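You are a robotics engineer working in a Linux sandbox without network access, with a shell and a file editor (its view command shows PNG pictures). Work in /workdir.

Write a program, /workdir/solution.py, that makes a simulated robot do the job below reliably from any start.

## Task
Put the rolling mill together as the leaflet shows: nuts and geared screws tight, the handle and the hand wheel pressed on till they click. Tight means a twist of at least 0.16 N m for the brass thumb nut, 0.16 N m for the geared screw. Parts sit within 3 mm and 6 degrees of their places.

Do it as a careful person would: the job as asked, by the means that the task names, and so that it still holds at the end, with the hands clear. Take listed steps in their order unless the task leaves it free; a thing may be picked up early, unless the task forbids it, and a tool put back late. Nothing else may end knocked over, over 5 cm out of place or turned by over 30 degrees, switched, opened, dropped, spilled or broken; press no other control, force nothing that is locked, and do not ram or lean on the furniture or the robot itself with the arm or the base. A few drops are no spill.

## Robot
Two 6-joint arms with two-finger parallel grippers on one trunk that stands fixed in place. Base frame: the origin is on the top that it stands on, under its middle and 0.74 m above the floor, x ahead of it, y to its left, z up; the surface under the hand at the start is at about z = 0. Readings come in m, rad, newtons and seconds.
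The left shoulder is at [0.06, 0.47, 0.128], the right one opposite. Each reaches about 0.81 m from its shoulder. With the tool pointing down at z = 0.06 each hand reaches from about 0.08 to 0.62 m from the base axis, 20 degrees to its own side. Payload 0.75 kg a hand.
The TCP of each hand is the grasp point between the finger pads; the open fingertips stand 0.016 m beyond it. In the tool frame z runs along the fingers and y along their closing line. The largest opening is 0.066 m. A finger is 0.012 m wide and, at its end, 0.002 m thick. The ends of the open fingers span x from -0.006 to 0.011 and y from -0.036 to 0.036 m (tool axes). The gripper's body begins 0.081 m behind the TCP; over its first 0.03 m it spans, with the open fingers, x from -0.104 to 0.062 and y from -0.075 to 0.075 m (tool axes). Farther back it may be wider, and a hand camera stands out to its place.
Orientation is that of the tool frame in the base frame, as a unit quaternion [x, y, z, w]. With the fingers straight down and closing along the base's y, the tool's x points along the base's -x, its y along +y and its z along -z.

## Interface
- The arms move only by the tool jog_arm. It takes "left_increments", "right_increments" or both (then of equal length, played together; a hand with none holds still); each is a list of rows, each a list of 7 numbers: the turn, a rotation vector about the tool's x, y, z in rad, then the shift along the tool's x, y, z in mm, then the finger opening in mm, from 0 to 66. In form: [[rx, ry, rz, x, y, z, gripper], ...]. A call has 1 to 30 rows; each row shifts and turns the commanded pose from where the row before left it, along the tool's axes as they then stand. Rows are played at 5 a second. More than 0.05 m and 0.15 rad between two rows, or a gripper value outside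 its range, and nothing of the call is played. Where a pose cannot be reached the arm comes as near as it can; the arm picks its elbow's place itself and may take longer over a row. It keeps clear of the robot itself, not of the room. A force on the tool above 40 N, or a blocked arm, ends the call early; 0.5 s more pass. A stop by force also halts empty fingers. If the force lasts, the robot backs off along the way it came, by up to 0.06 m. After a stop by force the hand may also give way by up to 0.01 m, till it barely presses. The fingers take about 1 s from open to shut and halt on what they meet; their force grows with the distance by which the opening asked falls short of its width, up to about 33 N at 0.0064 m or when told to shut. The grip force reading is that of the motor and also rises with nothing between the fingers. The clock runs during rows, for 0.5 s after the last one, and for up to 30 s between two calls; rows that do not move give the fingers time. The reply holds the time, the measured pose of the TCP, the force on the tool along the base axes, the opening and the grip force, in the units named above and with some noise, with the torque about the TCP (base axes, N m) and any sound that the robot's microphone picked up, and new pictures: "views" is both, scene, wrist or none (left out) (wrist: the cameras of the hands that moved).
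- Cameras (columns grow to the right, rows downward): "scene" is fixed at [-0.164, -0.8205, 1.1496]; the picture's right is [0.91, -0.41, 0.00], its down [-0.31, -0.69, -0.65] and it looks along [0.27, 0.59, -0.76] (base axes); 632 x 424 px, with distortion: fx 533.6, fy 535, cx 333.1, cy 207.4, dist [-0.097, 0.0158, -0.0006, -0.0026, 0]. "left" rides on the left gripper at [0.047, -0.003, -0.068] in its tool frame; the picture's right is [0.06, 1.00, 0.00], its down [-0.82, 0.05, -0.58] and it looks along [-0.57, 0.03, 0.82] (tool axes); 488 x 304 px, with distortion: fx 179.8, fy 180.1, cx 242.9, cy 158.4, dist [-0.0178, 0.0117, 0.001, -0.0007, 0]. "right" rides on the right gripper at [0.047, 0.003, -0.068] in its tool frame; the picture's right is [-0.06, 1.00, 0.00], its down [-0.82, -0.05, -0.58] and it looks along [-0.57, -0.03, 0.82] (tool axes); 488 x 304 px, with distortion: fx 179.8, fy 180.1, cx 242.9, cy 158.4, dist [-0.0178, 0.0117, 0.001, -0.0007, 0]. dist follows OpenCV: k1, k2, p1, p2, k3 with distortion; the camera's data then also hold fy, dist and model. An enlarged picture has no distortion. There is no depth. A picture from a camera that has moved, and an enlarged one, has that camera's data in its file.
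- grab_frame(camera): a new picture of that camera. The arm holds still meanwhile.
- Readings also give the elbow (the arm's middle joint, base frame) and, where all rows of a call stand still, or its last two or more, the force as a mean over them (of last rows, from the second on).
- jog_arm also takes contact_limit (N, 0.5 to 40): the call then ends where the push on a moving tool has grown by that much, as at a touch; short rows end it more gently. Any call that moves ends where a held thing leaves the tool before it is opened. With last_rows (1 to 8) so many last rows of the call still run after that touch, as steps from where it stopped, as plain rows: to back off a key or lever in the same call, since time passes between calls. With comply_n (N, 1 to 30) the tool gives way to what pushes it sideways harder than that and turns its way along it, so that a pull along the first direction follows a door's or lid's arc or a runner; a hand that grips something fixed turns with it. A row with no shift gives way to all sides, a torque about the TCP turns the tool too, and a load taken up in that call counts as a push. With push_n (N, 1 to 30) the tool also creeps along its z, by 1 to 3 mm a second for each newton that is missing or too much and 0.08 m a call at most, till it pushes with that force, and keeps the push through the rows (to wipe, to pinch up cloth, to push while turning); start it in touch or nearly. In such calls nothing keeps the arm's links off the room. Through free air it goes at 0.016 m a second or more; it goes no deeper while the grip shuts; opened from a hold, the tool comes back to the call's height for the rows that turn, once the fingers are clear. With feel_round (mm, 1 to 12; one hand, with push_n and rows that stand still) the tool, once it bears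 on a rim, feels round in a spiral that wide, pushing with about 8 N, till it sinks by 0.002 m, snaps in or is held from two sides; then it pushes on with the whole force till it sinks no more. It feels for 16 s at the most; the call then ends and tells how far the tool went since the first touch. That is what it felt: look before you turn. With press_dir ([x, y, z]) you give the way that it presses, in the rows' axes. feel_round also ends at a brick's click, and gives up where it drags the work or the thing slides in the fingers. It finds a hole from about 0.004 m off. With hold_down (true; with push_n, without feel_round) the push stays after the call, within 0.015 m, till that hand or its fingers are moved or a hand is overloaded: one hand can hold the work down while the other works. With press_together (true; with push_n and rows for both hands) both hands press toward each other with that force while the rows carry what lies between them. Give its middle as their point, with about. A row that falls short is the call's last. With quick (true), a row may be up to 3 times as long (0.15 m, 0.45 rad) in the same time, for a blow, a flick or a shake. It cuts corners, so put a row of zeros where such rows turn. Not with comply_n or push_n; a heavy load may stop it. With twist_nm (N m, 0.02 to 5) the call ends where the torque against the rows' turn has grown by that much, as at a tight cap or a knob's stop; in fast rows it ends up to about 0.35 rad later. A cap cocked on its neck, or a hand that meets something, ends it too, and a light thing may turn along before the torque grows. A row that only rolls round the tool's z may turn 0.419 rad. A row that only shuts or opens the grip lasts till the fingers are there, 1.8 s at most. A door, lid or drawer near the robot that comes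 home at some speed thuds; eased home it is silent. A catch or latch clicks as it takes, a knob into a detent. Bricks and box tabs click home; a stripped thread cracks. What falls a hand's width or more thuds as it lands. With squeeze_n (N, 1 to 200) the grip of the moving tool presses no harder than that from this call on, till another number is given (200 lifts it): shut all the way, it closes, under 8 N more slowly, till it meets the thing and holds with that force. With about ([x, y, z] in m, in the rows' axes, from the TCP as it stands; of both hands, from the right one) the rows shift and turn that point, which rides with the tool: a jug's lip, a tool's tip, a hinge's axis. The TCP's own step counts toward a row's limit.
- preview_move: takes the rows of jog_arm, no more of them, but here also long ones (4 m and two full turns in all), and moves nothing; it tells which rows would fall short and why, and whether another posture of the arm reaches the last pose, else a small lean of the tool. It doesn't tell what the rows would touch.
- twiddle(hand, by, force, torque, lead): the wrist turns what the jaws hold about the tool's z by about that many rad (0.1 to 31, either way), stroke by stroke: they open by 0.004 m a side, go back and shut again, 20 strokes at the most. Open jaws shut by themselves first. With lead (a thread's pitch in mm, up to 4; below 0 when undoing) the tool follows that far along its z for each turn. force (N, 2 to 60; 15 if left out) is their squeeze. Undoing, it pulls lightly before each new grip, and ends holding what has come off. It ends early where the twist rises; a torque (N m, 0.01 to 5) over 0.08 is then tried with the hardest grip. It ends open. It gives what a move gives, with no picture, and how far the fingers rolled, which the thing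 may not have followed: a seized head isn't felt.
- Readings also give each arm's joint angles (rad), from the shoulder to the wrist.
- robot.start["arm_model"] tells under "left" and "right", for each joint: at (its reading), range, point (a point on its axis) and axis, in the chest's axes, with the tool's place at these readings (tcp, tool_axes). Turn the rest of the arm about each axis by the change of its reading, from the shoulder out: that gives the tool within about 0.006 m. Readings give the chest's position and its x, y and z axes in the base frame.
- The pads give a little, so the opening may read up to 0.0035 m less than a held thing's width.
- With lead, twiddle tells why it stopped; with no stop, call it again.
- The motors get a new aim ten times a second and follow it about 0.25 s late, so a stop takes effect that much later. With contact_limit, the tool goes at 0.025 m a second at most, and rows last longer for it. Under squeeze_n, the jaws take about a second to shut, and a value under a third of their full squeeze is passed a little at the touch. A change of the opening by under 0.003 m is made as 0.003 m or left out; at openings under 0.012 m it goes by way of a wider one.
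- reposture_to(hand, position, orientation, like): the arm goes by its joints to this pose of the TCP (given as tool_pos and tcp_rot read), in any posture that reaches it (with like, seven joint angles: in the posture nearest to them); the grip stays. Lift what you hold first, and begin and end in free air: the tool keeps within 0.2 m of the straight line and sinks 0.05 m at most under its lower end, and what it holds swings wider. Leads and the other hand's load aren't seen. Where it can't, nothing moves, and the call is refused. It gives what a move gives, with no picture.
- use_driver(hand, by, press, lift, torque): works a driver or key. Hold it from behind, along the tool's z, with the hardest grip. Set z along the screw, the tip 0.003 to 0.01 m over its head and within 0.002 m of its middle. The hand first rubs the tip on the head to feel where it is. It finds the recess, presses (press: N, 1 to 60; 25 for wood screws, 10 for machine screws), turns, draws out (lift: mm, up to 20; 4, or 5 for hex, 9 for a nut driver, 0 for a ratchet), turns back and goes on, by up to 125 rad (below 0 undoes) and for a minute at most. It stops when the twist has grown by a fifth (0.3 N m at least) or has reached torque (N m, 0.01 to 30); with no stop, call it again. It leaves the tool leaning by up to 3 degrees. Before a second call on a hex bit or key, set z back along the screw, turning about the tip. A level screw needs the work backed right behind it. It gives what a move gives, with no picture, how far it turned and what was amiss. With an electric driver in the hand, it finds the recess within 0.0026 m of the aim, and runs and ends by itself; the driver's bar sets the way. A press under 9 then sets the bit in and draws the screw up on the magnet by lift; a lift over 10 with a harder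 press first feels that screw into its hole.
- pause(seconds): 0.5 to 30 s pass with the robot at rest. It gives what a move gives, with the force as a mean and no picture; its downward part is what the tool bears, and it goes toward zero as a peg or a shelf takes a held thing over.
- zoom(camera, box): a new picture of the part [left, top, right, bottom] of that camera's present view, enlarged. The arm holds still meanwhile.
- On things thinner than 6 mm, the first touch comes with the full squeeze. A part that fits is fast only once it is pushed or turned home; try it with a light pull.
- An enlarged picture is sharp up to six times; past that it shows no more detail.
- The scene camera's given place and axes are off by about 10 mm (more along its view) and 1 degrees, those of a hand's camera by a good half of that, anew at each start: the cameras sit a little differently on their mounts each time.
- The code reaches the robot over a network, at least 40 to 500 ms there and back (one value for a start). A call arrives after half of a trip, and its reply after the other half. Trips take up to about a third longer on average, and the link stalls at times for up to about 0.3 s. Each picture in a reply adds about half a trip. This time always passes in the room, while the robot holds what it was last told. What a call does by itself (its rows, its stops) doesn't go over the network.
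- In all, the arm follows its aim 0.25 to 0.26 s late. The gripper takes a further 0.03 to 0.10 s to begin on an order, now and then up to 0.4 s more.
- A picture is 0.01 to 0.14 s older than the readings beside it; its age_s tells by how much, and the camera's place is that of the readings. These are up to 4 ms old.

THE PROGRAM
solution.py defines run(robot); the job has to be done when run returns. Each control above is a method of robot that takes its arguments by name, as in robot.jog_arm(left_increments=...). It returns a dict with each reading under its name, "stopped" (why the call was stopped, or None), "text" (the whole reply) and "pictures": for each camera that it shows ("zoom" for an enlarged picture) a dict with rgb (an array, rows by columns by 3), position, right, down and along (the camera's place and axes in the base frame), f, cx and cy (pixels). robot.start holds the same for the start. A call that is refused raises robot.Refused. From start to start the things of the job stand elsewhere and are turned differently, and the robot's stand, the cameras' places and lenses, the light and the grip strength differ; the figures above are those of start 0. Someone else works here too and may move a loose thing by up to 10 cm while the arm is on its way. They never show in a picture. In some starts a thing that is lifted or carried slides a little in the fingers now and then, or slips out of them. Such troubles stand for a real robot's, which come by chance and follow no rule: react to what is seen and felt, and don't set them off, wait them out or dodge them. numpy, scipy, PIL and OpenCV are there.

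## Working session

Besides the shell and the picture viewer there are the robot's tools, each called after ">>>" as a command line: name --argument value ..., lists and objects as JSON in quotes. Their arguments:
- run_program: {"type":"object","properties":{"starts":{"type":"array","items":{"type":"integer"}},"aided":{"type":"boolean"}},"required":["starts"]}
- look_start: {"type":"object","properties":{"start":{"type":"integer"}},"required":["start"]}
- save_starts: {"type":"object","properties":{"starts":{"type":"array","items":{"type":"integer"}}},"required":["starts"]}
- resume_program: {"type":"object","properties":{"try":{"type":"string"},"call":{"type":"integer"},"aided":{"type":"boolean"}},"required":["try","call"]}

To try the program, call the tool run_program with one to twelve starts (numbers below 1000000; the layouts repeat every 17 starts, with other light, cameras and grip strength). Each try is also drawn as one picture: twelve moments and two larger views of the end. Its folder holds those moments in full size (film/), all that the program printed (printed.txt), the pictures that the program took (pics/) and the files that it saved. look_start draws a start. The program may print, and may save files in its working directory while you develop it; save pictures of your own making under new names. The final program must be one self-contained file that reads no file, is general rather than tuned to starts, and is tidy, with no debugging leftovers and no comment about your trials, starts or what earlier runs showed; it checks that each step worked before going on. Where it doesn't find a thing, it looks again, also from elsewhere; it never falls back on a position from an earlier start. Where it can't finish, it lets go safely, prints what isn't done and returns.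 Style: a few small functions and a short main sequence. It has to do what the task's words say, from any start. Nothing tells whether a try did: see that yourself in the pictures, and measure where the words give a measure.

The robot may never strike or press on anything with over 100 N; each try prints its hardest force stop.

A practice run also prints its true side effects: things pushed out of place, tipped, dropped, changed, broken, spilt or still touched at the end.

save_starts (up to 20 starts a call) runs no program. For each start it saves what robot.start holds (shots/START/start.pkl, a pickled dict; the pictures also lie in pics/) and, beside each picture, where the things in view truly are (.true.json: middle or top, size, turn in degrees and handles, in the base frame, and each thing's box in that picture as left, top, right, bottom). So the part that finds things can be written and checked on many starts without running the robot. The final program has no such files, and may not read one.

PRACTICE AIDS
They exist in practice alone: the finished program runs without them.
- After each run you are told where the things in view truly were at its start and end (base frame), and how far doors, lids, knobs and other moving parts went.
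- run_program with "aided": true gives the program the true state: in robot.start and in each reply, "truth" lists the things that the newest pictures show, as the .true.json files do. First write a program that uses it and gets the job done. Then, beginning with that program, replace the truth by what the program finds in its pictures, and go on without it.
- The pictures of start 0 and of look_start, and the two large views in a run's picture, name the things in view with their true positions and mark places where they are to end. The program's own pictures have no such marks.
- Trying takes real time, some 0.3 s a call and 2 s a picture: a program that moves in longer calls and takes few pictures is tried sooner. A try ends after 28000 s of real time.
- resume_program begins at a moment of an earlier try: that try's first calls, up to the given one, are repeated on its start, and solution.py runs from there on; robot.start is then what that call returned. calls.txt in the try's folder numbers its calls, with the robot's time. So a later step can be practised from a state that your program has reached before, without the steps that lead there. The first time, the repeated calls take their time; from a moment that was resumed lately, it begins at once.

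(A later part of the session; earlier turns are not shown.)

```bash
cd /workdir/dev; ps aux | grep dry | head; cat /tmp/dry.txt; tail -5 /tmp/dry/out.txt; cat harness.py x4.py start.py
```

```text
agent    18460  0.0  0.0   4320  2636 ?        S    18:14   0:00 grep dry
[2886 0s v216]   stroke [-0.  -0.   1.6] 59.0 False w 46.6 twist -0.0 [-0.    0.   -1.57]
[2892 0s v216]   stroke [-0.   0.   1.7] 64.2 True w 46.6 twist -0.0 [-0.   -0.   -1.68]
[2906 0s v216]   pulled 0.0 [-0.0, -0.0, -0.0, -0.0, -0.0, -0.0, -0.0, -0.0, -0.0, -0.0] 46.6
[2906 0s v216]   stroke [-0.  -0.   1.7] 64.7 False w 46.6 twist -0.0 [-0.   -0.   -1.68]
[2912 0s v216]   stroke [-0.   0.   1.8] 69.9 True w 46.6 twist -0.0 [-0.   -0.   -1.79]
import pickle, time, os, re, glob
np.set_printoptions(precision=2, suppress=True, linewidth=200)
OUT = open('out.txt', 'w', buffering=1)
CALLS, SIM, VIEWS, CAP = [0], [0.0], [0], [2800]
def say(*a): print(f'[{CALLS[0]} {SIM[0]:.0f}s v{VIEWS[0]}]', *a, file=OUT)
def dif(A, B):
    s = step_of(inv(A) @ B); return np.r_[s[:3], np.degrees(s[3:])].round(1)
START = int((re.findall(r'start(\d+)', os.getcwd()) or [os.environ.get('START', 0)])[0])
JOGS = open('jogs.pkl', 'wb')
class Proxy:
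    def __init__(s, robot): s.robot, s.start, s.Refused = robot, robot.start, robot.Refused
    def __getattr__(s, name):
        def call(**k):
            r = getattr(s.robot, name)(**k); CALLS[0] += 1
            SIM[0] = r.get('time', SIM[0])
            if SIM[0] > CAP[0]: CAP[0] = 1e9; raise TimeoutError('cap')
            if name != 'zoom': pickle.dump((CALLS[0], name, k, {a: b for a, b in r.items() if a not in ('pictures', 'truth')}), JOGS); JOGS.flush()
            if r.get('stopped') or name not in ('jog_arm', 'zoom') or 'push_n' in k or 'sound' in r:
                say('   >', name, ' '.join(l for l in r['text'].split('\n') if not re.match(r'(time|left_|right_|chest|(left|right) joints allow)', l))[:420])
            return r
        return call
os.makedirs('views', exist_ok=True)
LAST = []
def flush_view():
    for v, n in LAST:
        im = (255 * (v.rgb / 255) ** 0.7).astype(np.uint8); im = cv2.resize(im, None, fx=1.5, fy=1.5, interpolation=cv2.INTER_CUBIC)
        for k, (name, shape, seen, share, others) in enumerate(v.drawn):
            P, _ = v.edges(shape, seen, others, 500)
            for u in v.project(apply(seen, P)): cv2.circle(im, tuple(int(round(((a + .5) * 1.5 - .5) * 16)) for a in u), 13, (0, 255, 0), -1, cv2.LINE_AA, 4)
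            cv2.putText(im, f'{n} {name} {share:.2f}', (4, 16 + 16 * k), 0, .5, (255, 0, 255), 1, cv2.LINE_AA)
        if not v.drawn: cv2.putText(im, f'{n}', (4, 16), 0, .5, (255, 0, 255), 1, cv2.LINE_AA)
        cv2.imwrite(f'views/{n:03d}.jpg', im[..., ::-1])
        pickle.dump(dict(png=cv2.imencode('.png', v.rgb)[1], f=v.f, cx=v.centre[0], cy=v.centre[1], q=v.q, errors=v.errors, side=v.arm.side, width=v.width,
                         drawn=[(d[0], d[2], d[3]) for d in v.drawn], world=v.world), open(f'views/{n:03d}.pkl', 'wb'))
    LAST.clear()
CELL = []
def world_of(cell): return [(t.kind.name, t.pose, t.seat, t.grip) for t in cell.things]
_zoom = Arm.zoom
def _logzoom(self, box):
    flush_view(); v = _zoom(self, box); VIEWS[0] += 1
    v.drawn, v.errors, v.world = [], self.errors.copy(), world_of(CELL[0]) if CELL else None
    LAST.append((v, VIEWS[0])); return v
Arm.zoom = _logzoom
_track = track
def track(view, kind, seen, covariance, others, reach):
    r = _track(view, kind, seen, covariance, others, reach)
    view.drawn.append((kind.name, kind.look, r[0], r[2], others)); return r
_recognise = recognise
def recognise(view, kinds, middle, hiding, *a, **k):
    t = _recognise(view, kinds, middle, hiding, *a, **k); view.drawn.clear()
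    if t: view.drawn.append(('? ' + t.kind.name, t.kind.look, inv(view.camera) @ t.pose, t.share, view.blockers(hiding)))
    return t
KK = {k.name: k for k in PARTS + (FRAME, LEAFLET, ROLLER_BOARD, PARTS_BOARD, ROBOT, UNSEEN, WALL)}
def checkpoint(cell, name):
    pickle.dump(dict(calls=CALLS[0], state=cell.calibration.state, cov=cell.calibration.covariance, world=world_of(cell),
                     arms=[(a.slack, a.opening, a.parked, a.held and cell.things.index(a.held)) for a in cell.arms]), open(f'cp_{name}.pkl', 'wb'))
    say('checkpoint', name)
def restore(robot, path=None, fresh=False):
    path = path and sorted(glob.glob(f'/workdir/runs/{path[0]}_start{START}/cp_{path[1]}.pkl'))[-1]
    cell = Cell(Proxy(robot)); CELL.append(cell); cal = cell.calibration
    if path:
        c = pickle.load(open(path, 'rb')); CALLS[0] = 0 if fresh else c['calls']; cell.things = []
        for name, T, seat, grip in c['world']:
            cell.things.append(Thing(KK[name], T)); cell.things[-1].seat, cell.things[-1].grip = seat, grip
        for a, (slack, opening, parked, held) in zip(cell.arms, c['arms']): a.slack, a.opening, a.parked, a.held = slack, opening, parked, held and cell.things[held]
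        for a in cell.arms:
            a.hold = a.width
            if fresh: a.slack, a.parked, a.opening = np.zeros(6), False, OPEN
        if cell.things[1].kind is not WALL: cell.things.insert(1, Thing(WALL, shift(y=590 if START in (4, 8) else 640)))
        if cell.things[2].kind is not WALL: cell.things.insert(2, Thing(WALL, shift(BACK_WALL, 400) @ spin(Z, -90)))
        cell.place_wall(cell.things[1].pose[1, 3])
    else:
        start_up(cell); checkpoint(cell, 'start'); return cell
    cal.state, cal.covariance = c['state'], c['cov']
    for a in cell.arms: a.errors = cal.state[cal.block(a)]
    cell.frame = [t for t in cell.things if t.kind is FRAME][0]; cell.boards = [t for t in cell.things if t.kind in (ROLLER_BOARD, PARTS_BOARD)]
    cell.rebuild_mill(); cell.frame.sure = True
    return cell


def work(cell, which):
    try:
        for k in which:
            t0 = time.process_time()
            n = sum(t.seat is not None for t in cell.things); say('STEP', k)
            if not install(cell, STEPS[k]):
                say('FAILED', k)
                if n == sum(t.seat is not None for t in cell.things): break
            checkpoint(cell, k); say('cpu', round(time.process_time() - t0, 1))
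    except Exception as e:
        import traceback; say(traceback.format_exc()[-900:])
        say('MISHAP', e); checkpoint(cell, 'mishap'); cell.arms[0].zoom([0, 0, 488, 304]); cell.arms[1].zoom([0, 0, 488, 304])
    finally:
        flush_view()




def run(robot):
    try:
        cell = restore(robot)
        work(cell, range(20))
        for arm in cell.arms: cell.park(arm)
        say('END', cell.arms[0].bumps, cell.arms[1].bumps)
    except Exception:
        import traceback; say(traceback.format_exc()[-900:]); flush_view()
# ---------------------------------------------------------------- getting to know the place

WIDE = [108, 0, 380, 169]


def look_at(cell, arm, point, distance, headings=(0,), slopes=(0, 5, 10, -10, 15, 20, 25, 30, 35, 40)):
    """A wide picture of the table round a point, from the first of these directions that is free; or None."""
    for T in look_poses(arm, point, distance, headings, slopes):
        if cell.room(T, OPEN) > 15:
            arm.opening = OPEN
            cell.travel(arm, T)
            return arm.zoom(WIDE)
    return None


def blue_spot(view):
    """The point of the table at which the picture's largest blue patch lies, or None."""
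    colour = np.log(cv2.GaussianBlur(view.rgb.astype(np.float32), (0, 0), 1.5) + 8)
    blue = colour[..., 2] - colour[..., 0]
    mask = cv2.morphologyEx((blue > np.median(blue) + 0.45).astype(np.uint8), cv2.MORPH_CLOSE, np.ones((5, 5)))
    count, _, stats, middles = cv2.connectedComponentsWithStats(mask)
    if count < 2:
        return None
    ray = view.camera[:3, :3] @ np.r_[(middles[1 + stats[1:, 4].argmax()] - view.centre) / view.f, 1]
    return view.camera[:3, 3] + ray * (30 - view.camera[2, 3]) / ray[2]


def fit_frame(view, poses, reach):
    """The bare frame in a picture, from poses that may be some degrees off: (pose, information, share of edges met)."""
    others, middle, best = view.blockers([]), pose(FRAME.shape.ball[0]), (None, None, 0.0)
    starts = [start for _, start in match(view, FRAME.shape, poses, reach, others)[:4]]
    for axis, tilt in ((X, 0), (X, 6), (X, -6), (Y, 6), (Y, -6)):
        for _, seen in match(view, FRAME.shape, [start @ middle @ spin(axis, tilt) @ inv(middle) for start in starts], 12, others):
            for _ in range(3):
                seen, info, share = view.fit(FRAME.shape, seen, spread(10, 3), others, (12, 8, 4, 2.5))
            best = max(best, (seen, info, share), key=lambda fit: fit[2])
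        if best[2] > 0.72:
            break
    return best


def find_frame(cell):
    """Look for the blue frame between the arms; gives the arm that found it."""
    for point, arm in itertools.product(((300, 20, 50), (300, 150, 50), (300, -110, 50), (180, 20, 50)), cell.arms):
        view = look_at(cell, arm, point, 340, (0, -30 * arm.side, -60 * arm.side), (10, 20, 30, 40))
        spot = view and blue_spot(view)
        if spot is not None:
            seen, info, share = fit_frame(view, [inv(view.camera) @ shift(*spot[:2]) @ spin(Z, turn) for turn in range(0, 360, 4)], 30)
            say('find', spot.round(), share)
            if share > 0.6:
                cell.calibration.begin(view.camera @ seen)
                cell.calibration.learn(arm, seen, info, True)
                return arm
    raise Mishap('the frame is not to be found')


def frame_look(cell, arm):
    """Learn from a picture of the bare frame. Gives how much better its keys show as believed than turned round,
    or None if it does not show well."""
    seen, covariance = cell.calibration.expect(arm, True)
    doubt = min(15, 3 * np.degrees(np.sqrt(covariance[5, 5])) + 1.5)
    view, others = arm.zoom_on(apply(seen, FRAME.shape.skin), 9 + doubt), [arm.fingers()]
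    poses = [spin(unit(apply(seen, FRAME.shape.ball[0])), turn) @ seen for turn in np.linspace(-doubt, doubt, 1 + 2 * int(doubt / 1.5))]
    got, info, share = fit_frame(view, poses, view.f * 0.22)
    if share < 0.6:
        say('frame look failed', share)
        return None
    cell.calibration.learn(arm, got, info, True)
    keys = [view.fit(keys_shape(), T, spread(0.3, 0.1), others + [(FRAME.shape, T)], (2.5,))[2] for T in (got, got @ spin(Z, 180))]
    say(arm.name, 'frame', round(share, 2), dif(got, seen), np.round(keys, 2))
    return keys[0] - keys[1]


def calibrate_joints(cell, arm):
    """Look at the frame from postures that differ as much as they can."""
    done, votes = [arm.q], []
    while len(votes) < 5:
        if len(done) > 12:
            raise Mishap(f'the {arm.name} camera does not make out the frame')
        poses = [T for T in look_poses(arm, apply(cell.calibration.frame, (0, 0, 60)), 270, slopes=(10, 25, 40), row=85)
                 if abs(arm.joints(T)[5]) < 2.2 and cell.room(T, OPEN) > 10]
        unlike = np.min([np.linalg.norm((arm.joints(np.array(poses)) - q) * [2, 1, 1, 1, 1.5, 0.6], axis=1) for q in done], axis=0)
        cell.travel(arm, poses[unlike.argmax()])
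        done.append(arm.q)
        vote = frame_look(cell, arm)
        votes += [] if vote is None else [vote]
    if sum(votes) < 0:
        cell.calibration.state[26] += np.pi


def overview(cell, turn=0):
    """Pictures from above of all the table that the arms reach; each turn takes them from other places."""
    dx, dy, heading = ((0, 0, 0), (40, 45, 25), (-25, -45, -25))[turn % 3]
    views = [look_at(cell, arm, (x + dx, y + dy, 0), 365, (heading * arm.side, 0, -30 * arm.side))
             for arm, columns in zip(cell.arms, ((70, 250, 430), (-50, -230, -410))) for y, way in zip(columns, (-1, 1, -1))
             for x in (90, 230, 370, 510, 630)[:5 if turn else 4][::way]]
    return [view for view in views if view]


def start_up(cell):
    """Calibrate both arms and find all things."""
    unseen = Thing(UNSEEN, np.eye(4))
    cell.things.append(unseen)
    for arm in cell.arms:
        cell.park(arm)
        calibrate_camera(cell.calibration, arm)
    first = find_frame(cell)
    for arm in sorted(cell.arms, key=lambda each: each is not first):
        calibrate_joints(cell, arm)
    cell.frame = Thing(FRAME, cell.calibration.frame)
    cell.frame.sure = True
    views = overview(cell)
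    fixtures, wall = find_fixtures(views, cell.frame)
    cell.place_wall(wall)
    say('wall', wall)
    cell.things.remove(unseen)
    cell.things, cell.boards = cell.things + [cell.frame] + fixtures, fixtures[:2]
    cell.things += find_parts(views, cell.missing(), cell.things, cell.boards)
    say('world', [(t.kind.name, t.middle.round().tolist(), round(t.share, 2)) for t in cell.things], 'missing', [k.name for k in cell.missing()])


def look_round(cell, point, turn):
    """Two pictures of the table round a point; each turn takes them from other sides."""
    arm = cell.arms[int(point[1] < 0)]
    sides = (((0, (0, 10, 20, 30, 40)), (-70, (20, 30, 40))), ((60, (15, 25, 35)), (-120, (15, 25, 35))))[turn]
    views = [look_at(cell, arm, (*point[:2], 0), 290, np.array([0, -30, 30, -60, 60]) + heading * arm.side, slopes) for heading, slopes in sides]
    return [view for view in views if view]


def confirm(cell, thing):
    """Look at a sighting from close by, and if in doubt from another side too; whether the part is there."""
    arm, sighting = cell.arms[int(thing.middle[1] < 0)], Thing(thing.kind, thing.pose)
    cell.things.append(thing)
    for elsewhere in (False, True):
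        if not cell.view_from_best(arm, thing, elsewhere) or cell.identify(arm, thing, 0.58) or thing.share < 0.35:
            break
    cell.things.remove(thing)
    if not thing.sure:
        cell.doubted.append(sighting)
    return thing.sure


def survey_anew(cell, check):
    """Look over all the table and find the loose parts afresh; those that do not show are kept as they were known."""
    cell.surveys += 1
    views, old = overview(cell, cell.surveys), [thing for thing in cell.loose() if thing.kind in PARTS and not thing.sure]
    known = [thing for thing in cell.things if thing not in old]
    found = find_parts(views, cell.missing() + [thing.kind for thing in old], known, cell.boards, cell.doubted, check)
    cell.things = known + found
    for thing in old:
        if thing.kind in cell.missing() and all(np.linalg.norm(thing.middle - other.middle) > 15 for other in found):
            cell.things.append(thing)
    say('survey', cell.surveys, [(t.kind.name, t.middle.round().tolist(), round(t.share, 2), round(angle(t.pose[:3, 2], Z))) for t in found], 'missing', [k.name for k in cell.missing()])


def search(cell, kind, point):
    """Look for a part of this kind: near the point where one was lost, then all over the table."""
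    views, check = [], lambda thing: thing.kind is not kind or confirm(cell, thing)
    for turn in range(2 * (point is None), 5):
        if turn < 2:
            views += look_round(cell, point, turn)
            found = find_parts(views, [kind], cell.things, cell.boards, cell.doubted, check)
            cell.things += found
            say('search', turn, [(t.kind.name, t.middle.round().tolist(), round(t.share, 2), round(angle(t.pose[:3, 2], Z))) for t in found])
        else:
            survey_anew(cell, check)
        if any(thing.kind is kind and (thing.sure or turn > 1) for thing in cell.loose()):
            return
```

```bash
cd /workdir/dev; for n in 35 36 38 39 44 46 47 50; do echo "== $n"; awk '/STEP 19/{f=1} f' ../runs/027_start$n/out.txt | grep -aE "PLAN|sink|pressed|relax|inspect|pop|snap|click|MISHAP|at wheel|END" | cut -c1-190; done
```

```text
== 35
[844 1774s v223] PLAN hand wheel [ 254. -321.   37.] right 1.1 w 55.6 tilt 15 25 drop 3.5 direct 
[862 1817s v228]   sink [13.57  0.19 -0.08] to 12.5 [-1.8 -4.3 -1.4]
[863 1819s v228]   sink [2.31 0.07 0.04] to 2.0 [-1.9 -4.4 -0.3]
[864 1822s v228]   pressed 12 [296.87 -52.89  69.97] [ -1.9 -12.   -2.4] False
[865 1824s v228]   pressed 16 [297.2  -52.33  69.94] [ -4.5 -17.9  -1.9] False
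[866 1826s v228]    > jog_arm heard: snap
[866 1826s v228]   pressed 20 [295.83 -50.85  70.02] [ -4.3 -23.2  -1.3] True
[867 1828s v228]   relax [ -0.4 -12.8   3.8] [295.84 -50.77  69.9 ]
[868 1829s v228]   relax [ 3.9 -4.8 -0.2] [295.46 -50.96  69.96]
[869 1831s v228]   relax [ 6.2 -3.8 -2.2] [295.37 -50.95  69.97]
[870 1832s v228]   relax [ 4.9 -3.3 -3. ] [295.25 -51.06  70.03]
[871 1834s v228]   relax [ 3.4 -4.9 -1. ] [295.23 -51.09  70.02]
[872 1835s v228]   relax [ 2.1 -4.5  0.2] [295.34 -51.13  70.01]
[877 1842s v230]   inspect 0.79 [ 9.71 -1.12 -0.71] [-3.5  2.5 -0. ]
[880 1847s v232]   inspect 0.81 [ 9.87 -1.24 -0.03] [-3.6  2.  -0. ]
[880 1847s v232] PLAN hand wheel [299. -60.  57.] right 1.5 w 55.6 tilt 28 25 drop 3.5 direct 
[894 1874s v236]   sink [13.01  0.15  0.16] to 12.5 [-1.7 -4.1 -0.4]
[895 1876s v236]   sink [ 1.46  0.9  -0.13] to 2.0 [-1.7 -5.6  0.7]
[896 1878s v236]   pressed 12 [296.97 -53.3   69.01] [ -5.2 -15.9  -0.4] False
[897 1881s v236]   pressed 16 [296.65 -52.74  68.75] [ -3.2 -17.6  -0.1] False
[898 1883s v236]    > jog_arm heard: snap
[898 1883s v236]   pressed 20 [296.58 -51.3   69.03] [ -3.7 -24.5  -0.3] True
[899 1885s v236]   relax [  1.4 -13.    2.5] [296.66 -51.17  68.95]
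[900 1886s v236]   relax [ 4.4 -6.3 -0.7] [296.37 -51.28  69.01]
[901 1888s v236]   relax [ 4.4 -4.7 -0.8] [295.52 -51.57  68.88]
[902 1889s v236]   relax [ 4.4 -1.9 -1.7] [295.38 -51.66  68.96]
[903 1891s v236]   relax [ 2.9 -4.4 -1.7] [295.29 -51.64  68.96]
[904 1892s v236]   relax [ 3.9 -3.4 -0.7] [295.38 -51.75  68.95]
[909 1898s v238]   inspect 0.88 [ 2.32 -1.09 -0.42] [0.7 0.7 0. ]
[911 1906s v238] END 0 0
== 36
[825 1536s v215] PLAN hand wheel [ 255. -317.   37.] right 1.2 w 55.6 tilt 15 25 drop 3.5 direct 
[841 1569s v220]   sink [12.14  0.36 -0.27] to 12.5 [-1.3 -1.4 -1. ]
[842 1570s v220]   sink [ 1.53  0.65 -0.12] to 2.0 [-1.5 -3.2 -2.4]
[843 1573s v220]   pressed 12 [289.29 -49.08  69.64] [ -2.3 -13.2  -1.2] False
[844 1575s v220]   pressed 16 [289.36 -48.64  69.7 ] [ -3.1 -16.9  -2.4] False
[845 1577s v220]    > jog_arm heard: snap
[845 1577s v220]   pressed 20 [289.02 -47.23  69.76] [ -4.4 -21.9  -0.8] True
[846 1578s v220]   relax [  0.5 -12.1   4.3] [289.   -47.24  69.57]
[847 1580s v220]   relax [ 4.  -2.9 -0.4] [288.5  -47.34  69.67]
[852 1585s v222]   inspect 0.81 [ 9.99 -0.93 -0.51] [-3.1  2.7 -0. ]
[855 1590s v224]   inspect 0.92 [ 9.15 -1.36 -0.3 ] [-3.2  2.7 -0. ]
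[855 1590s v224] PLAN hand wheel [290. -55.  56.] right 1.5 w 55.6 tilt 27 25 drop 3.5 direct 
[868 1612s v228]   sink [13.22  0.32 -0.03] to 12.5 [-0.9 -3.  -0.5]
[869 1613s v228]   sink [3.54 0.51 0.07] to 2.0 [-2.2 -3.6 -1.2]
[870 1616s v228]   pressed 12 [288.19 -48.98  70.33] [ -2.4 -11.7  -1.8] False
[871 1618s v228]   pressed 16 [288.08 -48.15  70.06] [ -3.3 -17.6  -1.1] False
[872 1620s v228]    > jog_arm heard: snap
[872 1620s v228]   pressed 20 [287.97 -47.    70.2 ] [ -4.4 -24.1  -0.3] True
[873 1621s v228]   relax [ -0.5 -10.4   2.4] [287.92 -46.98  70.  ]
[874 1622s v228]   relax [ 3.5 -5.7  0.3] [287.71 -47.09  70.03]
[875 1624s v228]   relax [ 3.3 -4.7 -0.4] [287.64 -47.16  70.02]
[876 1625s v228]   relax [ 4.9 -1.  -1.3] [286.85 -47.36  70.13]
[877 1626s v228]   relax [ 3.1 -3.6 -2.1] [286.72 -47.37  70.15]
[878 1627s v228]   relax [ 2.9 -3.4 -0.8] [286.64 -47.45  70.18]
[883 1633s v230]   inspect 0.88 [ 2.13 -0.88 -0.57] [0.5 0.6 0. ]
[885 1640s v230] END 0 0
== 38
[906 1632s v221] PLAN hand wheel [ 258. -373.   36.] right 1.3 w 55.6 tilt 17 25 drop 3.5 direct 
[922 1663s v226]   sink [18.26  2.   -1.66] to 12.5 [ -4.6 -11.3   3.6]
[924 1667s v227]   relaxed [ 0.65  1.4  -0.96] [-1.4 -2.  -0.3]
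[925 1669s v227]   pressed 12 [318.92 -94.98  70.37] [ -3.4 -10.1  -3. ] False
[926 1672s v227]   pressed 16 [319.54 -94.29  70.18] [ -5.7 -18.3  -2.8] False
[927 1674s v227]    > jog_arm heard: snap
[927 1674s v227]   pressed 20 [318.83 -92.79  70.44] [ -5.8 -22.5  -2.9] True
[928 1675s v227]   relax [ -1.8 -13.8   2.3] [319.02 -92.71  70.29]
[929 1676s v227]   relax [ 4.1 -6.6 -1.2] [318.36 -92.76  70.37]
[930 1677s v227]   relax [ 4.2 -4.  -1.6] [317.81 -92.6   70.16]
[931 1679s v227]   relax [ 2.8 -4.3 -2. ] [317.57 -92.56  70.17]
[932 1680s v227]   relax [ 3.9 -4.9 -1.9] [317.57 -92.58  70.15]
[933 1681s v227]   relax [ 5.  -0.4 -2. ] [317.38 -92.68  70.15]
[938 1687s v229]   inspect 0.8 [ 1.72 -0.82 -0.17] [0.2 0.4 0. ]
[940 1693s v229] END 0 0
== 39
[913 2058s v237] PLAN hand wheel [ 260. -318.   37.] right 1.2 w 55.6 tilt 15 25 drop 3.5 direct 
[928 2096s v242]   sink [16.95  2.11 -1.68] to 12.5 [ -4.9 -11.4   2.6]
[930 2106s v243]   relaxed [1.02 1.3  0.22] [-1.4 -1.9  0.8]
[931 2108s v243]   pressed 12 [292.23 -46.5   69.63] [ -2.1 -10.5  -1.2] False
[932 2111s v243]   pressed 16 [292.46 -45.8   69.64] [ -4.6 -17.4   1.4] False
[933 2114s v243]    > jog_arm heard: snap
[933 2114s v243]   pressed 20 [292.02 -44.66  69.59] [ -5.  -22.6  -0.7] True
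[934 2115s v243]   relax [ -0.1 -10.3   2.8] [292.   -44.71  69.52]
[935 2117s v243]   relax [ 2.2 -5.4 -0.4] [291.59 -44.66  69.52]
[936 2118s v243]   relax [ 2.4 -2.7 -0.7] [291.23 -44.72  69.72]
[941 2125s v245]   inspect 0.91 [ 2.26 -0.25  0.09] [0.3 0.1 0. ]
[943 2133s v245] END 0 0
== 44
[1192 2342s v350] PLAN hand wheel [ 255. -321.   38.] right 1.2 w 55.6 tilt 17 25 drop 3.5 direct 
[1212 2379s v355]   sink [11.86 -0.54 -0.68] to 12.5 [-1.4 -3.7  0.3]
[1213 2380s v355]   sink [ 2.02 -0.62 -0.68] to 2.0 [-2.  -4.1 -0.7]
[1214 2382s v355]   pressed 12 [321.21 -25.61  69.91] [ -2.8 -11.   -1. ] False
[1215 2384s v355]   pressed 16 [321.24 -25.02  69.99] [ -4.8 -18.3   0.7] False
[1216 2387s v355]    > jog_arm heard: snap
[1216 2387s v355]   pressed 20 [320.49 -23.13  69.92] [ -4.9 -23.5  -2.2] True
[1217 2388s v355]   relax [ -0.2 -13.5   4.9] [320.64 -23.06  69.68]
[1218 2389s v355]   relax [ 4.3 -4.2 -0.2] [319.92 -23.02  69.64]
[1219 2390s v355]   relax [ 3.3 -2.9 -1.8] [319.83 -23.02  69.68]
[1224 2395s v357]   inspect 0.89 [ 2.23 -0.62 -0.32] [0.5 0.6 0. ]
[1226 2402s v357] END 0 0
== 46
[904 1738s v244] PLAN hand wheel [ 248. -322.   38.] right 1.1 w 55.6 tilt 16 25 drop 3.5 direct 
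[920 1775s v249]   sink [12.5   0.58 -0.34] to 12.5 [-2.  -3.8 -0.3]
[921 1777s v249]   sink [ 2.41  1.12 -0.55] to 2.0 [-1.  -2.6  0.2]
[922 1779s v249]   pressed 12 [290.81 -38.97  70.28] [ -2.9 -10.1  -2.8] False
[923 1781s v249]   pressed 16 [291.33 -38.07  70.29] [ -2.9 -15.6  -2.4] False
[924 1784s v249]    > jog_arm heard: snap
[924 1784s v249]   pressed 20 [290.75 -36.45  70.84] [ -3.6 -22.8  -5. ] True
[925 1785s v249]   relax [ -0.4 -12.1   2.4] [290.76 -36.18  70.39]
[926 1786s v249]   relax [ 2.3 -5.4 -0.6] [290.08 -36.3   70.2 ]
[927 1787s v249]   relax [ 3.5 -4.1 -1.3] [289.94 -36.31  70.17]
[928 1788s v249]   relax [ 3.4 -4.7  0. ] [289.86 -36.37  70.15]
[929 1790s v249]   relax [ 3.8 -2.  -1.7] [289.78 -36.47  70.23]
[934 1795s v251]   inspect 0.9 [ 1.4  -0.64 -0.32] [0.6 0.8 0. ]
[936 1802s v251] END 0 0
== 47
[826 1495s v216] PLAN hand wheel [ 262. -320.   38.] right 1.2 w 55.6 tilt 15 25 drop 3.5 direct 
[842 1528s v221]   sink [19.33  3.85 -5.05] to 12.5 [ -5.2 -14.4   2.4]
[844 1538s v222]   relaxed [ 4.65  1.43 -0.66] [-1.3 -1.7 -1. ]
[845 1540s v222]   pressed 12 [301.29 -45.    69.54] [ -3.7 -10.6   1.2] False
[846 1543s v222]   pressed 16 [301.37 -44.59  69.52] [ -4.5 -16.7   1. ] False
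[847 1545s v222]    > jog_arm heard: snap
[847 1545s v222]   pressed 20 [301.27 -43.2   69.73] [ -7.1 -21.6   0.3] True
[848 1546s v222]   relax [ -2.6 -10.8   4.2] [301.2  -43.32  69.64]
[849 1547s v222]   relax [ 2.3 -4.8  1.6] [300.7  -43.21  69.68]
[850 1548s v222]   relax [ 3.7 -1.4 -2.2] [300.11 -43.04  69.69]
[855 1554s v224]   inspect 0.91 [ 1.32 -0.59 -0.29] [0.8 0.5 0. ]
[857 1560s v224] END 0 0
== 50
[859 1687s v215] PLAN hand wheel [ 254. -322.   37.] right 1.1 w 55.6 tilt 16 25 drop 3.5 direct 
[876 1724s v220]   sink [17.74  1.47 -1.9 ] to 12.5 [ -4.  -10.4   1.8]
[878 1727s v221]   relaxed [ 6.11  0.99 -0.54] [0.  0.5 2.7]
[879 1729s v221]   sink [ 3.32  0.88 -0.95] to 2.0 [-1.8 -5.2  2.3]
[880 1731s v221]   pressed 12 [299.9  -64.13  69.92] [ -4.7 -13.6  -0.6] False
[881 1733s v221]   pressed 16 [300.31 -63.53  69.79] [ -5.  -19.1  -0.8] False
[882 1736s v221]    > jog_arm heard: snap
[882 1736s v221]   pressed 20 [300.05 -61.89  69.76] [ -5.4 -23.5  -1.1] True
[883 1737s v221]   relax [ -1.4 -12.9   3.9] [300.04 -61.64  69.55]
[884 1738s v221]   relax [ 2.7 -6.8  0.6] [299.51 -61.71  69.63]
[885 1740s v221]   relax [ 3.  -4.2 -1.8] [299.14 -61.72  69.61]
[886 1741s v221]   relax [ 2.6 -5.9 -0.7] [298.9  -61.73  69.59]
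[887 1742s v221]   relax [ 3.8 -1.9 -1.9] [298.67 -61.7   69.65]
[892 1748s v223]   inspect 0.9 [ 1.23 -0.84 -0.49] [ 0.7  0.5 -0. ]
[894 1756s v223] END 0 0
```

```bash
cd /workdir/dev; cat jg.py; grep -n "WHEEL" kinds.py parts.py grasp.py | head -30; grep -n -A14 "def wheel" parts.py
```

```text
"""jg.py run_start arm first last: the calls"""
from lib import *
f=open(glob.glob(f'/workdir/runs/*{sys.argv[1].replace("_","_start")}/jogs.pkl')[0],'rb'); a=sys.argv[2]; R0=None
np.set_printoptions(precision=2,suppress=True,linewidth=220)
while True:
    try: n,name,k,r=pickle.load(f)
    except EOFError: break
    if int(sys.argv[3])<=n<=int(sys.argv[4]):
        R=Rotation.from_quat(r[a+'_tcp_rot']); R0=R0 or R; rows=np.array(k.get(a+'_increments',[[0]*7]))
        print(n,len(rows),{x:y for x,y in k.items() if 'incr' not in x and x!='press_dir'},(1000*np.array(r[a+'_tool_pos'])).round(1),np.degrees((R*R0.inv()).as_rotvec()).round(1),'F',r[a+'_ft_force'],'T',r[a+'_wrist_torque'],'q',np.array(r[a+'_joint angles'])[[0,1,3,4,5,6]].round(3),r[a+'_grip_width'],r.get('heard',''))
kinds.py:66:WHEEL = Kind('hand wheel', round_shape((9.5, 0, 10.3), (28, 10.3, 21.6), hole=5.3), 'black', 0, (X, Z, (0.48, 0, -0.88)),
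kinds.py:68:PARTS = (SHORT, PLAIN, TALL, GROOVED, BLACK, TABLE, GUARD, BRIDGE, WASHER, NUT, SCREW, GEAR, HANDLE, WHEEL)
kinds.py:87:           (PARTS_BOARD, WHEEL, shift(-86.4, -80.2, 37.3) @ spin(X, 90))]
kinds.py:91:        if holder is board and part in (PLAIN, GROOVED, WASHER, WHEEL):
grasp.py:18:    WHEEL: [((0, 0, 16), X, 55.6, 5), ((0, 0, 13), X, 55.6, 2), ((0, 0, 3.5), X, 19, 2)]}
```

```bash
cd /workdir/dev; export OMP_NUM_THREADS=1 OPENBLAS_NUM_THREADS=1; python jg.py 027_35 right 861 876; python jg.py 027_44 right 1212 1223; for n in 35 36 38 39 44 46 47 50; do echo "== $n"; grep -a "pop" ../runs/027_start$n/*.txt | cut -c1-200 | head -3; done
```

```text
861 8 {} [296.2 -72.3  70.9] [0. 0. 0.] F [-1.0, -3.8, -0.5] T [0.11, -0.03, 0.02] q [ 1.1   0.21  1.92 -0.29  0.57 -0.36] 0.0548 
862 7 {'contact_limit': 16} [295.9 -62.9  70.9] [ 0.3 -0.1 -0. ] F [-1.8, -4.3, -1.4] T [0.05, 0.04, -0.01] q [ 1.11  0.24  1.89 -0.3   0.58 -0.34] 0.0548 
863 5 {'contact_limit': 16} [295.6 -51.6  71. ] [ 0.3 -0.1 -0. ] F [-1.9, -4.4, -0.3] T [0.1, 0.01, 0.02] q [ 1.13  0.26  1.85 -0.3   0.6  -0.33] 0.0548 
864 8 {'push_n': 12, 'comply_n': 2} [296.9 -48.9  70.2] [-1.5  0.1 -0.6] F [-1.9, -12.0, -2.4] T [-0.03, -0.06, 0.12] q [ 1.13  0.28  1.81 -0.31  0.65 -0.33] 0.0548 
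865 8 {'push_n': 16, 'comply_n': 2} [297.3 -48.3  70.1] [-2.2  0.5 -1.6] F [-4.5, -17.9, -1.9] T [-0.14, 0.0, 0.08] q [ 1.14  0.29  1.79 -0.31  0.68 -0.3 ] 0.0548 
866 8 {'push_n': 20, 'comply_n': 2} [295.9 -46.8  70.1] [-3.   0.4 -2.2] F [-4.3, -23.2, -1.3] T [-0.1, -0.03, 0.15] q [ 1.15  0.3   1.77 -0.32  0.7  -0.29] 0.0548 snap
867 3 {} [295.8 -46.7  70. ] [-2.6  0.  -2.1] F [-0.4, -12.8, 3.8] T [-0.42, 0.08, 0.02] q [ 1.15  0.3   1.78 -0.33  0.69 -0.28] 0.0548 
868 3 {} [295.4 -46.9  70.1] [-2.2 -0.1 -1.8] F [3.9, -4.8, -0.2] T [-0.32, 0.03, 0.03] q [ 1.15  0.29  1.79 -0.33  0.68 -0.28] 0.0548 
869 3 {} [295.3 -46.9  70.1] [-2.1 -0.1 -1.8] F [6.2, -3.8, -2.2] T [-0.34, -0.05, 0.0] q [ 1.15  0.29  1.79 -0.33  0.67 -0.28] 0.0548 
870 3 {} [295.2 -47.   70.2] [-2.   0.  -1.9] F [4.9, -3.3, -3.0] T [-0.31, -0.11, -0.02] q [ 1.15  0.29  1.8  -0.33  0.67 -0.28] 0.0548 
871 3 {} [295.2 -47.   70.2] [-1.9  0.1 -1.8] F [3.4, -4.9, -1.0] T [-0.31, -0.06, -0.04] q [ 1.15  0.29  1.8  -0.33  0.67 -0.28] 0.0548 
872 3 {} [295.3 -47.1  70.2] [-1.8  0.1 -1.7] F [2.1, -4.5, 0.2] T [-0.31, -0.08, -0.01] q [ 1.15  0.29  1.8  -0.33  0.66 -0.28] 0.0548 
873 2 {} [289.1 -41.   71.1] [-0.6  0.3 -1.1] F [2.9, 0.5, -1.3] T [-0.09, -0.03, -0.04] q [ 1.16  0.29  1.8  -0.31  0.65 -0.28] 0.0661 
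874 6 {} [271.6 -54.2  82.8] [ 2.1 -1.3  4. ] F [5.2, 16.9, -1.7] T [-0.08, 0.03, 0.48] q [ 1.17  0.19  1.93 -0.31  0.55 -0.35] 0.0661 pop
875 10 {} [293.8 -84.3 160.3] [ 13.  19. -32.] F [-0.5, -0.2, -2.5] T [0.08, -0.07, -0.02] q [ 1.03  0.06  1.79 -0.    0.85  0.01] 0.0658 
1212 5 {'contact_limit': 16} [322.5 -35.9  69.8] [0. 0. 0.] F [-1.4, -3.7, 0.3] T [0.02, -0.01, 0.02] q [ 1.09  0.35  1.7  -0.28  0.68 -0.35] 0.0546 
1213 4 {'contact_limit': 16} [322.2 -26.1  69.8] [0.1 0.1 0. ] F [-2.0, -4.1, -0.7] T [0.05, -0.04, 0.04] q [ 1.1   0.38  1.66 -0.28  0.7  -0.34] 0.0546 
1214 8 {'push_n': 12, 'comply_n': 2} [323.9 -23.8  69.7] [-1.5  0.4 -0.8] F [-2.8, -11.0, -1.0] T [0.0, 0.0, 0.1] q [ 1.11  0.4   1.62 -0.28  0.75 -0.33] 0.0546 
1215 8 {'push_n': 16, 'comply_n': 2} [324.  -23.2  69.7] [-2.6  0.6 -1.7] F [-4.8, -18.3, 0.7] T [-0.12, 0.02, 0.08] q [ 1.11  0.41  1.59 -0.29  0.78 -0.31] 0.0546 
1216 8 {'push_n': 20, 'comply_n': 2} [323.3 -21.2  69.6] [-3.5  0.5 -2.2] F [-4.9, -23.5, -2.2] T [-0.13, 0.05, 0.13] q [ 1.12  0.42  1.58 -0.3   0.81 -0.3 ] 0.0546 snap
1217 3 {} [323.4 -21.1  69.4] [-3.1  0.3 -2.4] F [-0.2, -13.5, 4.9] T [-0.41, 0.08, -0.03] q [ 1.12  0.42  1.58 -0.3   0.8  -0.29] 0.0546 
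1218 3 {} [322.6 -21.1  69.4] [-2.3  0.2 -2.3] F [4.3, -4.2, -0.2] T [-0.26, -0.03, -0.07] q [ 1.12  0.41  1.6  -0.31  0.78 -0.28] 0.0546 
1219 3 {} [322.5 -21.1  69.4] [-2.1  0.2 -2.4] F [3.3, -2.9, -1.8] T [-0.24, -0.07, -0.08] q [ 1.12  0.41  1.6  -0.31  0.78 -0.28] 0.0546 
1220 2 {} [315.1 -14.4  71.3] [-1.2  0.2 -1.6] F [3.8, 1.4, -0.6] T [-0.1, -0.03, -0.04] q [ 1.14  0.41  1.6  -0.3   0.76 -0.28] 0.066 
1221 6 {} [302.9 -36.6  83.8] [ 1.  -0.4  0.7] F [4.2, 4.1, 1.0] T [-0.12, -0.12, -0.06] q [ 1.13  0.3   1.75 -0.29  0.68 -0.31] 0.066 
1222 9 {} [314.1 -45.1 157.4] [ 15.   18.  -29.1] F [0.5, -0.1, -2.8] T [0.08, -0.05, 0.05] q [1.03 0.2  1.62 0.01 0.87 0.  ] 0.0657 
== 35
== 36
== 38
== 39
== 44
== 46
== 47
== 50
```

```bash
cd /workdir/dev; cat grasp.py; sed -n 60,70p kinds.py
```

```text
# ---------------------------------------------------------------- ways to hold a part

# where the fingers pinch: the point, the closing line, the width there and how far the fingertips go past the point
PINCHES = {
    SHORT: [((0, 0, 12), X, 29.2, 3), ((11.5, 0, 11), Y, 44, 4), ((0, 12, 11), Z, 22, 3)],
    TALL: [((0, 0, 24), X, 29.2, 3), ((11.5, 0, 17.5), Y, 44, 4), ((0, 12, 17.5), Z, 35, 3)],
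    BLACK: [((0, 0, 14.5), X, 29.2, 3), ((11.5, 0, 9), Y, 44, 4), ((0, 12, 9), Z, 18, 3)],
    PLAIN: [((0, 0, -6), X, 32, 6)],
    GROOVED: [((0, 0, -8), X, 32, 6)],
    TABLE: [((0, 0, 60), X, 53.6, 3), ((0, 9, 60), X, 53.6, 3), ((0, 0, 35), Y, 16, 4), ((0, 0, 35), X, 16, 4), ((21, 0, 59), Y, 44, 4)],
    GUARD: [((0, 0, 90), Y, 44, 4), ((0, 0, 55), Y, 44, 4), ((0, 19, 55), X, 19, 3), ((0, -19, 55), X, 19, 3)],
    BRIDGE: [((0, 0, 20), X, 16.1, 6), ((0, 0, 20), Y, 16.1, 6), ((0, 22, 4.85), Z, 9.7, 6), ((28, 0, 4.85), Z, 9.7, 6)],
    WASHER: [((0, 0, 1), X, 17.6, 2.5), ((0, 0, 1), X, 17.6, 0)],
    NUT: [((0, 0, 9.5), X, 21.6, 5), ((0, 0, 10), X, 21.6, 2), ((0, 0, 6), X, 21.6, 2)],
    SCREW: [((0, 0, 46.5), X, 46.6, 5.5), ((0, 0, 44), X, 46.6, 2), ((0, 0, 27), X, 15.8, 3)],
    GEAR: [((0, 0, 6.5), X, 46.6, 4), ((0, 0, 17.5), X, 17.6, 3.5)],
    HANDLE: [((0, 0, 5.5), X, 17, 4), ((0, 0, 19), Y, 17, 5), ((17, 0, 19), Z, 11.8, 3.5), ((-17, 0, 19), Z, 11.8, 3.5)],
    WHEEL: [((0, 0, 16), X, 55.6, 5), ((0, 0, 13), X, 55.6, 2), ((0, 0, 3.5), X, 19, 2)]}
REGRASP, RISKS = 3.0, {SCREW: 15, WASHER: 40, TABLE: 1.5, PLAIN: 15, GROOVED: 15, HANDLE: 3}  # the cost of setting a part down


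class Grasp:
    """`tool` is the tool's pose in the part's axes; `slant` is the angle between the fingers and the part's axis.
    With a grasp that `grazes`, the fingertips go on down to the top on which the part lies."""

    def __init__(self, kind, pinch, rank, degrees, sign):
        point, closing, self.width, bite = pinch
        start = -Z if closing[2] == 0 else Y
        way = spin(closing, degrees)[:3, :3] @ start
        self.kind, self.slant = kind, angle(way, -Z)
        self.tool = pose(point, np.c_[np.cross(sign * closing, way), sign * closing, way]) @ shift(-1.2 if kind in (NUT, SCREW) else -2.5, 0, bite - 16)
        self.grazes = not bite
        if self.grazes:
            corner = min(apply(self.tool, [(-1, 0, 16), (9, 0, 16)]), key=lambda each: each[2])
            self.tool = pose((point - corner) * [0, min(self.slant / 40, 0.7), 1] + 2.5 * Z) @ self.tool
        self.cost = 0.3 * rank + self.grazes * (3 + self.slant / 4) + 0.05 * max(0, -apply(inv(self.tool), kind.shape.ball[0])[0])

    def possible(self):
        return hand_shape(round(self.width + 3)).gap(self.kind.shape, inv(self.tool), 2) > 0.3

    def discourage(self):
        """Make this grasp and those like it a little dearer, after it has failed."""
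        for other in grasps(self.kind):
            other.cost += 0.8 * (other.width == self.width and angle_between(other.tool, self.tool) < 20)


@functools.lru_cache(None)
def grasps(kind):
    return [Grasp(kind, pinch, rank, degrees, sign) for rank, pinch in enumerate(PINCHES[kind])
            for degrees in np.arange(-180, 180, 7.5) for sign in ((1, -1) if kind.turn else (1,))]


@functools.lru_cache(None)
def symmetries(kind):
    turned = [spin(Z, degrees) for degrees in range(0, 360, kind.turn or 10)]
    middle = pose(kind.shape.ball[0] * Z)
    return np.array(turned + [T @ middle @ spin(X, 180) @ inv(middle) for T in turned if kind.flips])


class Place:
    """A pose at which a part is taken or let go. It leaves along `way`, must be reached at all these `heights`
    along it, and may be let go between the two heights of `drop`. The hand keeps `margin` from all else."""

    def __init__(self, cell, thing, where, way=Z, heights=(0, 35), drop=(0, 0), slant=180):
        self.cell, self.thing, self.way, self.heights, self.drop = cell, thing, way, heights, drop
        self.pose, self.grasps, self.checked, self.margin = where, grasps(thing.kind), {}, 1.5
        self.tools = where @ symmetries(thing.kind) @ np.array([grasp.tool for grasp in self.grasps])[:, None]
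        able = (self.tools[..., 2, 2] < 0.15) & np.array([grasp.slant <= slant for grasp in self.grasps])[:, None]
        able &= (self.tools[..., 2, :] @ HAND_CORNERS.T).min(-1) > 4
        self.costs = {arm: np.full(able.shape, np.inf) for arm in cell.arms}
        for arm in cell.arms:
            self.costs[arm][able] = np.max([arm.effort(pose(way * h) @ self.tools[able]) for h in heights], axis=0)

    def option(self, arm, g):
        """The cheapest free way to use a grasp here: (cost, tool pose, opening, height of letting go), or an endless cost."""
        if (arm, g) not in self.checked:
            costs, best = self.costs[arm][g], (np.inf,)
            for s in np.argsort(costs)[:24]:
                if costs[s] < best[0] - 0.3 and self.grasps[g].possible:
                    best = min(best, self.free(self.tools[g, s], self.grasps[g], costs[s]), key=lambda each: each[0])
            self.checked[arm, g] = best
        return self.checked[arm, g]

    def free(self, tool, grasp, cost):
        room = lambda height, opening: self.cell.room(pose(self.way * height) @ tool, opening, skip=self.thing, most=8)
        for play in (16, 8) if self.margin > 0 else (9, 5):
            opening = min(grasp.width + play, OPEN)
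            for height in np.unique(np.linspace(self.drop[0], self.drop[1], 4)) if room(self.drop[1], opening) > self.margin else ():
                least = room(height, opening)
                if least > self.margin and all(room(h, opening) > self.margin + 1 for h in (height + 15, height + 30, self.heights[-1])):
                    return cost + (8 - least) / 6 + 3 * max(-least, 0) + (height - self.drop[0]) / 8 + (16 - play) / 16, tool, opening, height
        return np.inf,

    def best_costs(self, arm):
        """For each grasp what it costs here, as far as that has been checked."""
        return np.array([self.checked.get((arm, g), (cost,))[0] for g, cost in enumerate(self.costs[arm].min(1))])


class Carry:
    """One hand takes a part at one place and lets it go at another; `take` and `put` are options of these places."""

    def __init__(self, source, target, arm, g):
        self.arm, self.grasp, self.g, self.source, self.target = arm, source.grasps[g], g, source, target
        self.put = target.option(arm, g)
        self.take = source.option(arm, g) if self.put[0] < np.inf else self.put
        self.cost = self.take[0] + self.put[0] + self.grasp.cost


def bounds(source, target):
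    """For each arm and grasp, what carrying a part between two places costs at least."""
    return np.array([source.best_costs(arm) + target.best_costs(arm) for arm in source.costs]) + [grasp.cost for grasp in source.grasps]


def direct(source, target, limit=np.inf):
    """The cheapest carry from one place to another that costs less than the limit, or None."""
    best, least = None, bounds(source, target)
    for n, g in zip(*np.unravel_index(np.argsort(least, axis=None), least.shape)):
        if least[n, g] >= limit - 0.3:
            break
        carry = Carry(source, target, source.cell.arms[n], g)
        if carry.cost < limit:
            best, limit = carry, carry.cost
    return best


def free_spots(cell, thing):
    """Places on the bare table with room for a part: some that both arms reach well and some near the part."""
    grid = np.array([(x, y, 5.0) for x in range(110, 490, 15) for y in range(-330, 340, 15)])
    room = np.min([-other.kind.shape.depth(apply(inv(other.pose), grid)) for other in cell.things
                   if other is not thing and other.seat is None], axis=0) - min(np.ptp(thing.kind.shape.bounds, axis=0).max() / 2, 70)
    stretch = np.max([np.linalg.norm((grid - shoulder(side))[:, :2], axis=1) for side in (1, -1)], axis=0)
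    spots = []
    for cost in [stretch] * 4 + [np.linalg.norm(grid - thing.middle, axis=1)] * 2:
        k = np.argmin(cost - 2 * np.minimum(room, 50) + 1e4 * (room < 12))
        spots += [grid[k, :2]] * bool(room[k] >= 12)
        room = np.where(np.linalg.norm(grid - grid[k], axis=1) < 40, 0, room)
    return spots


def stops(source, rests):
    """Places on the table at which the part could be let go in these rests."""
    cell, thing = source.cell, source.thing
    return [Place(cell, thing, shift(*spot) @ spin(Z, heading) @ rest) for spot in free_spots(cell, thing)
            for rest in rests for heading in thing.kind.headings(rest, 30)]


def whole_way(source, target):
    """The first carry on the cheapest way to the target, straight there or by way of the table; or None."""
    kind, best = source.thing.kind, direct(source, target)
    limit = (best.cost if best else 60.0) - REGRASP
    risk = {stop: RISKS.get(kind, 0) if stop.pose[2, 2] > 0.999 else 2 for stop in (stops(source, kind.rests) if limit > 1 else ())}
    for n in range(60):
        least = {stop: bounds(source, stop).min() + bounds(stop, target).min() + risk[stop] for stop in risk}
        stop = min(least, key=least.get, default=None)
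        if stop is None or least[stop] > limit - 0.5 or best and n >= 10:
            break
        extra, there = risk.pop(stop), direct(source, stop, limit)
        onward = there and direct(stop, target, limit - there.cost - extra)
        if onward:
            best, limit = there, there.cost + onward.cost + extra
    return best


def part_way(source, target):
    """A carry to a free spot that turns the part as far as it can towards the way it is to lie; or None.
    The part may be let go a little short of a rest, to topple into it."""
    kind = source.thing.kind
    turns = lambda T, rest: [each[2, :3] for each in T @ symmetries(kind)] @ rest[2, :3]
    for rest in sorted(kind.rests, key=lambda each: -turns(target.pose, each).max()):
        up = (source.pose @ symmetries(kind))[turns(source.pose, rest).argmax(), 2, :3]
        for lie in (rest, kind.short_of(rest, up)):
            ranked = sorted(stops(source, [lie]), key=lambda stop: bounds(source, stop).min())
            carry = next(filter(None, (direct(source, stop) for stop in ranked[:12])), None)
            if carry:
                return carry
    return None


def plan(source, target):
    """The next carry for a part, if need be with the fingers squeezing in beside it; or None."""
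    for source.margin in (1.5, -2.5):
        source.checked.clear()
        carry = whole_way(source, target) or part_way(source, target)
        if carry:
            return carry
    return None
NUT = Kind('thumb nut', round_shape((8, 0, 3), (10.8, 3, 14), hole=3.1), 'brass', 0, (-Z, X, Z), 2)
SCREW = Kind('geared screw', round_shape((4.9, 0, 20), (7.9, 20, 40.5), (23.4, 40.5, 52)), 'black', 0, (-Z, (0.91, 0, -0.42), Z), 2,
             round_shape((4.9, 0.8, 20), (7.9, 20, 40.8), cog=(24, 22.2, 24.5, 40.8, 51.8)))
GEAR = Kind('brass gear', round_shape((23.4, 0, 12), (8.9, 12, 20), (4, 20, 30)), 'brass', 0, (-Z, (0.7, 0, 0.72)),
            look=round_shape((8.85, 11.8, 20), (3.95, 20, 29), cog=(24, 22.2, 24.5, 0.8, 11.8)))
HANDLE = Kind('handle', handle_shape(), 'black', 180, (Y, -Z, Z))
WHEEL = Kind('hand wheel', round_shape((9.5, 0, 10.3), (28, 10.3, 21.6), hole=5.3), 'black', 0, (X, Z, (0.48, 0, -0.88)),
             look=round_shape((9.5, 0, 10.3), hole=5.3, cog=(18, 27.3, 28.7, 10.3, 21.6)))
PARTS = (SHORT, PLAIN, TALL, GROOVED, BLACK, TABLE, GUARD, BRIDGE, WASHER, NUT, SCREW, GEAR, HANDLE, WHEEL)
```

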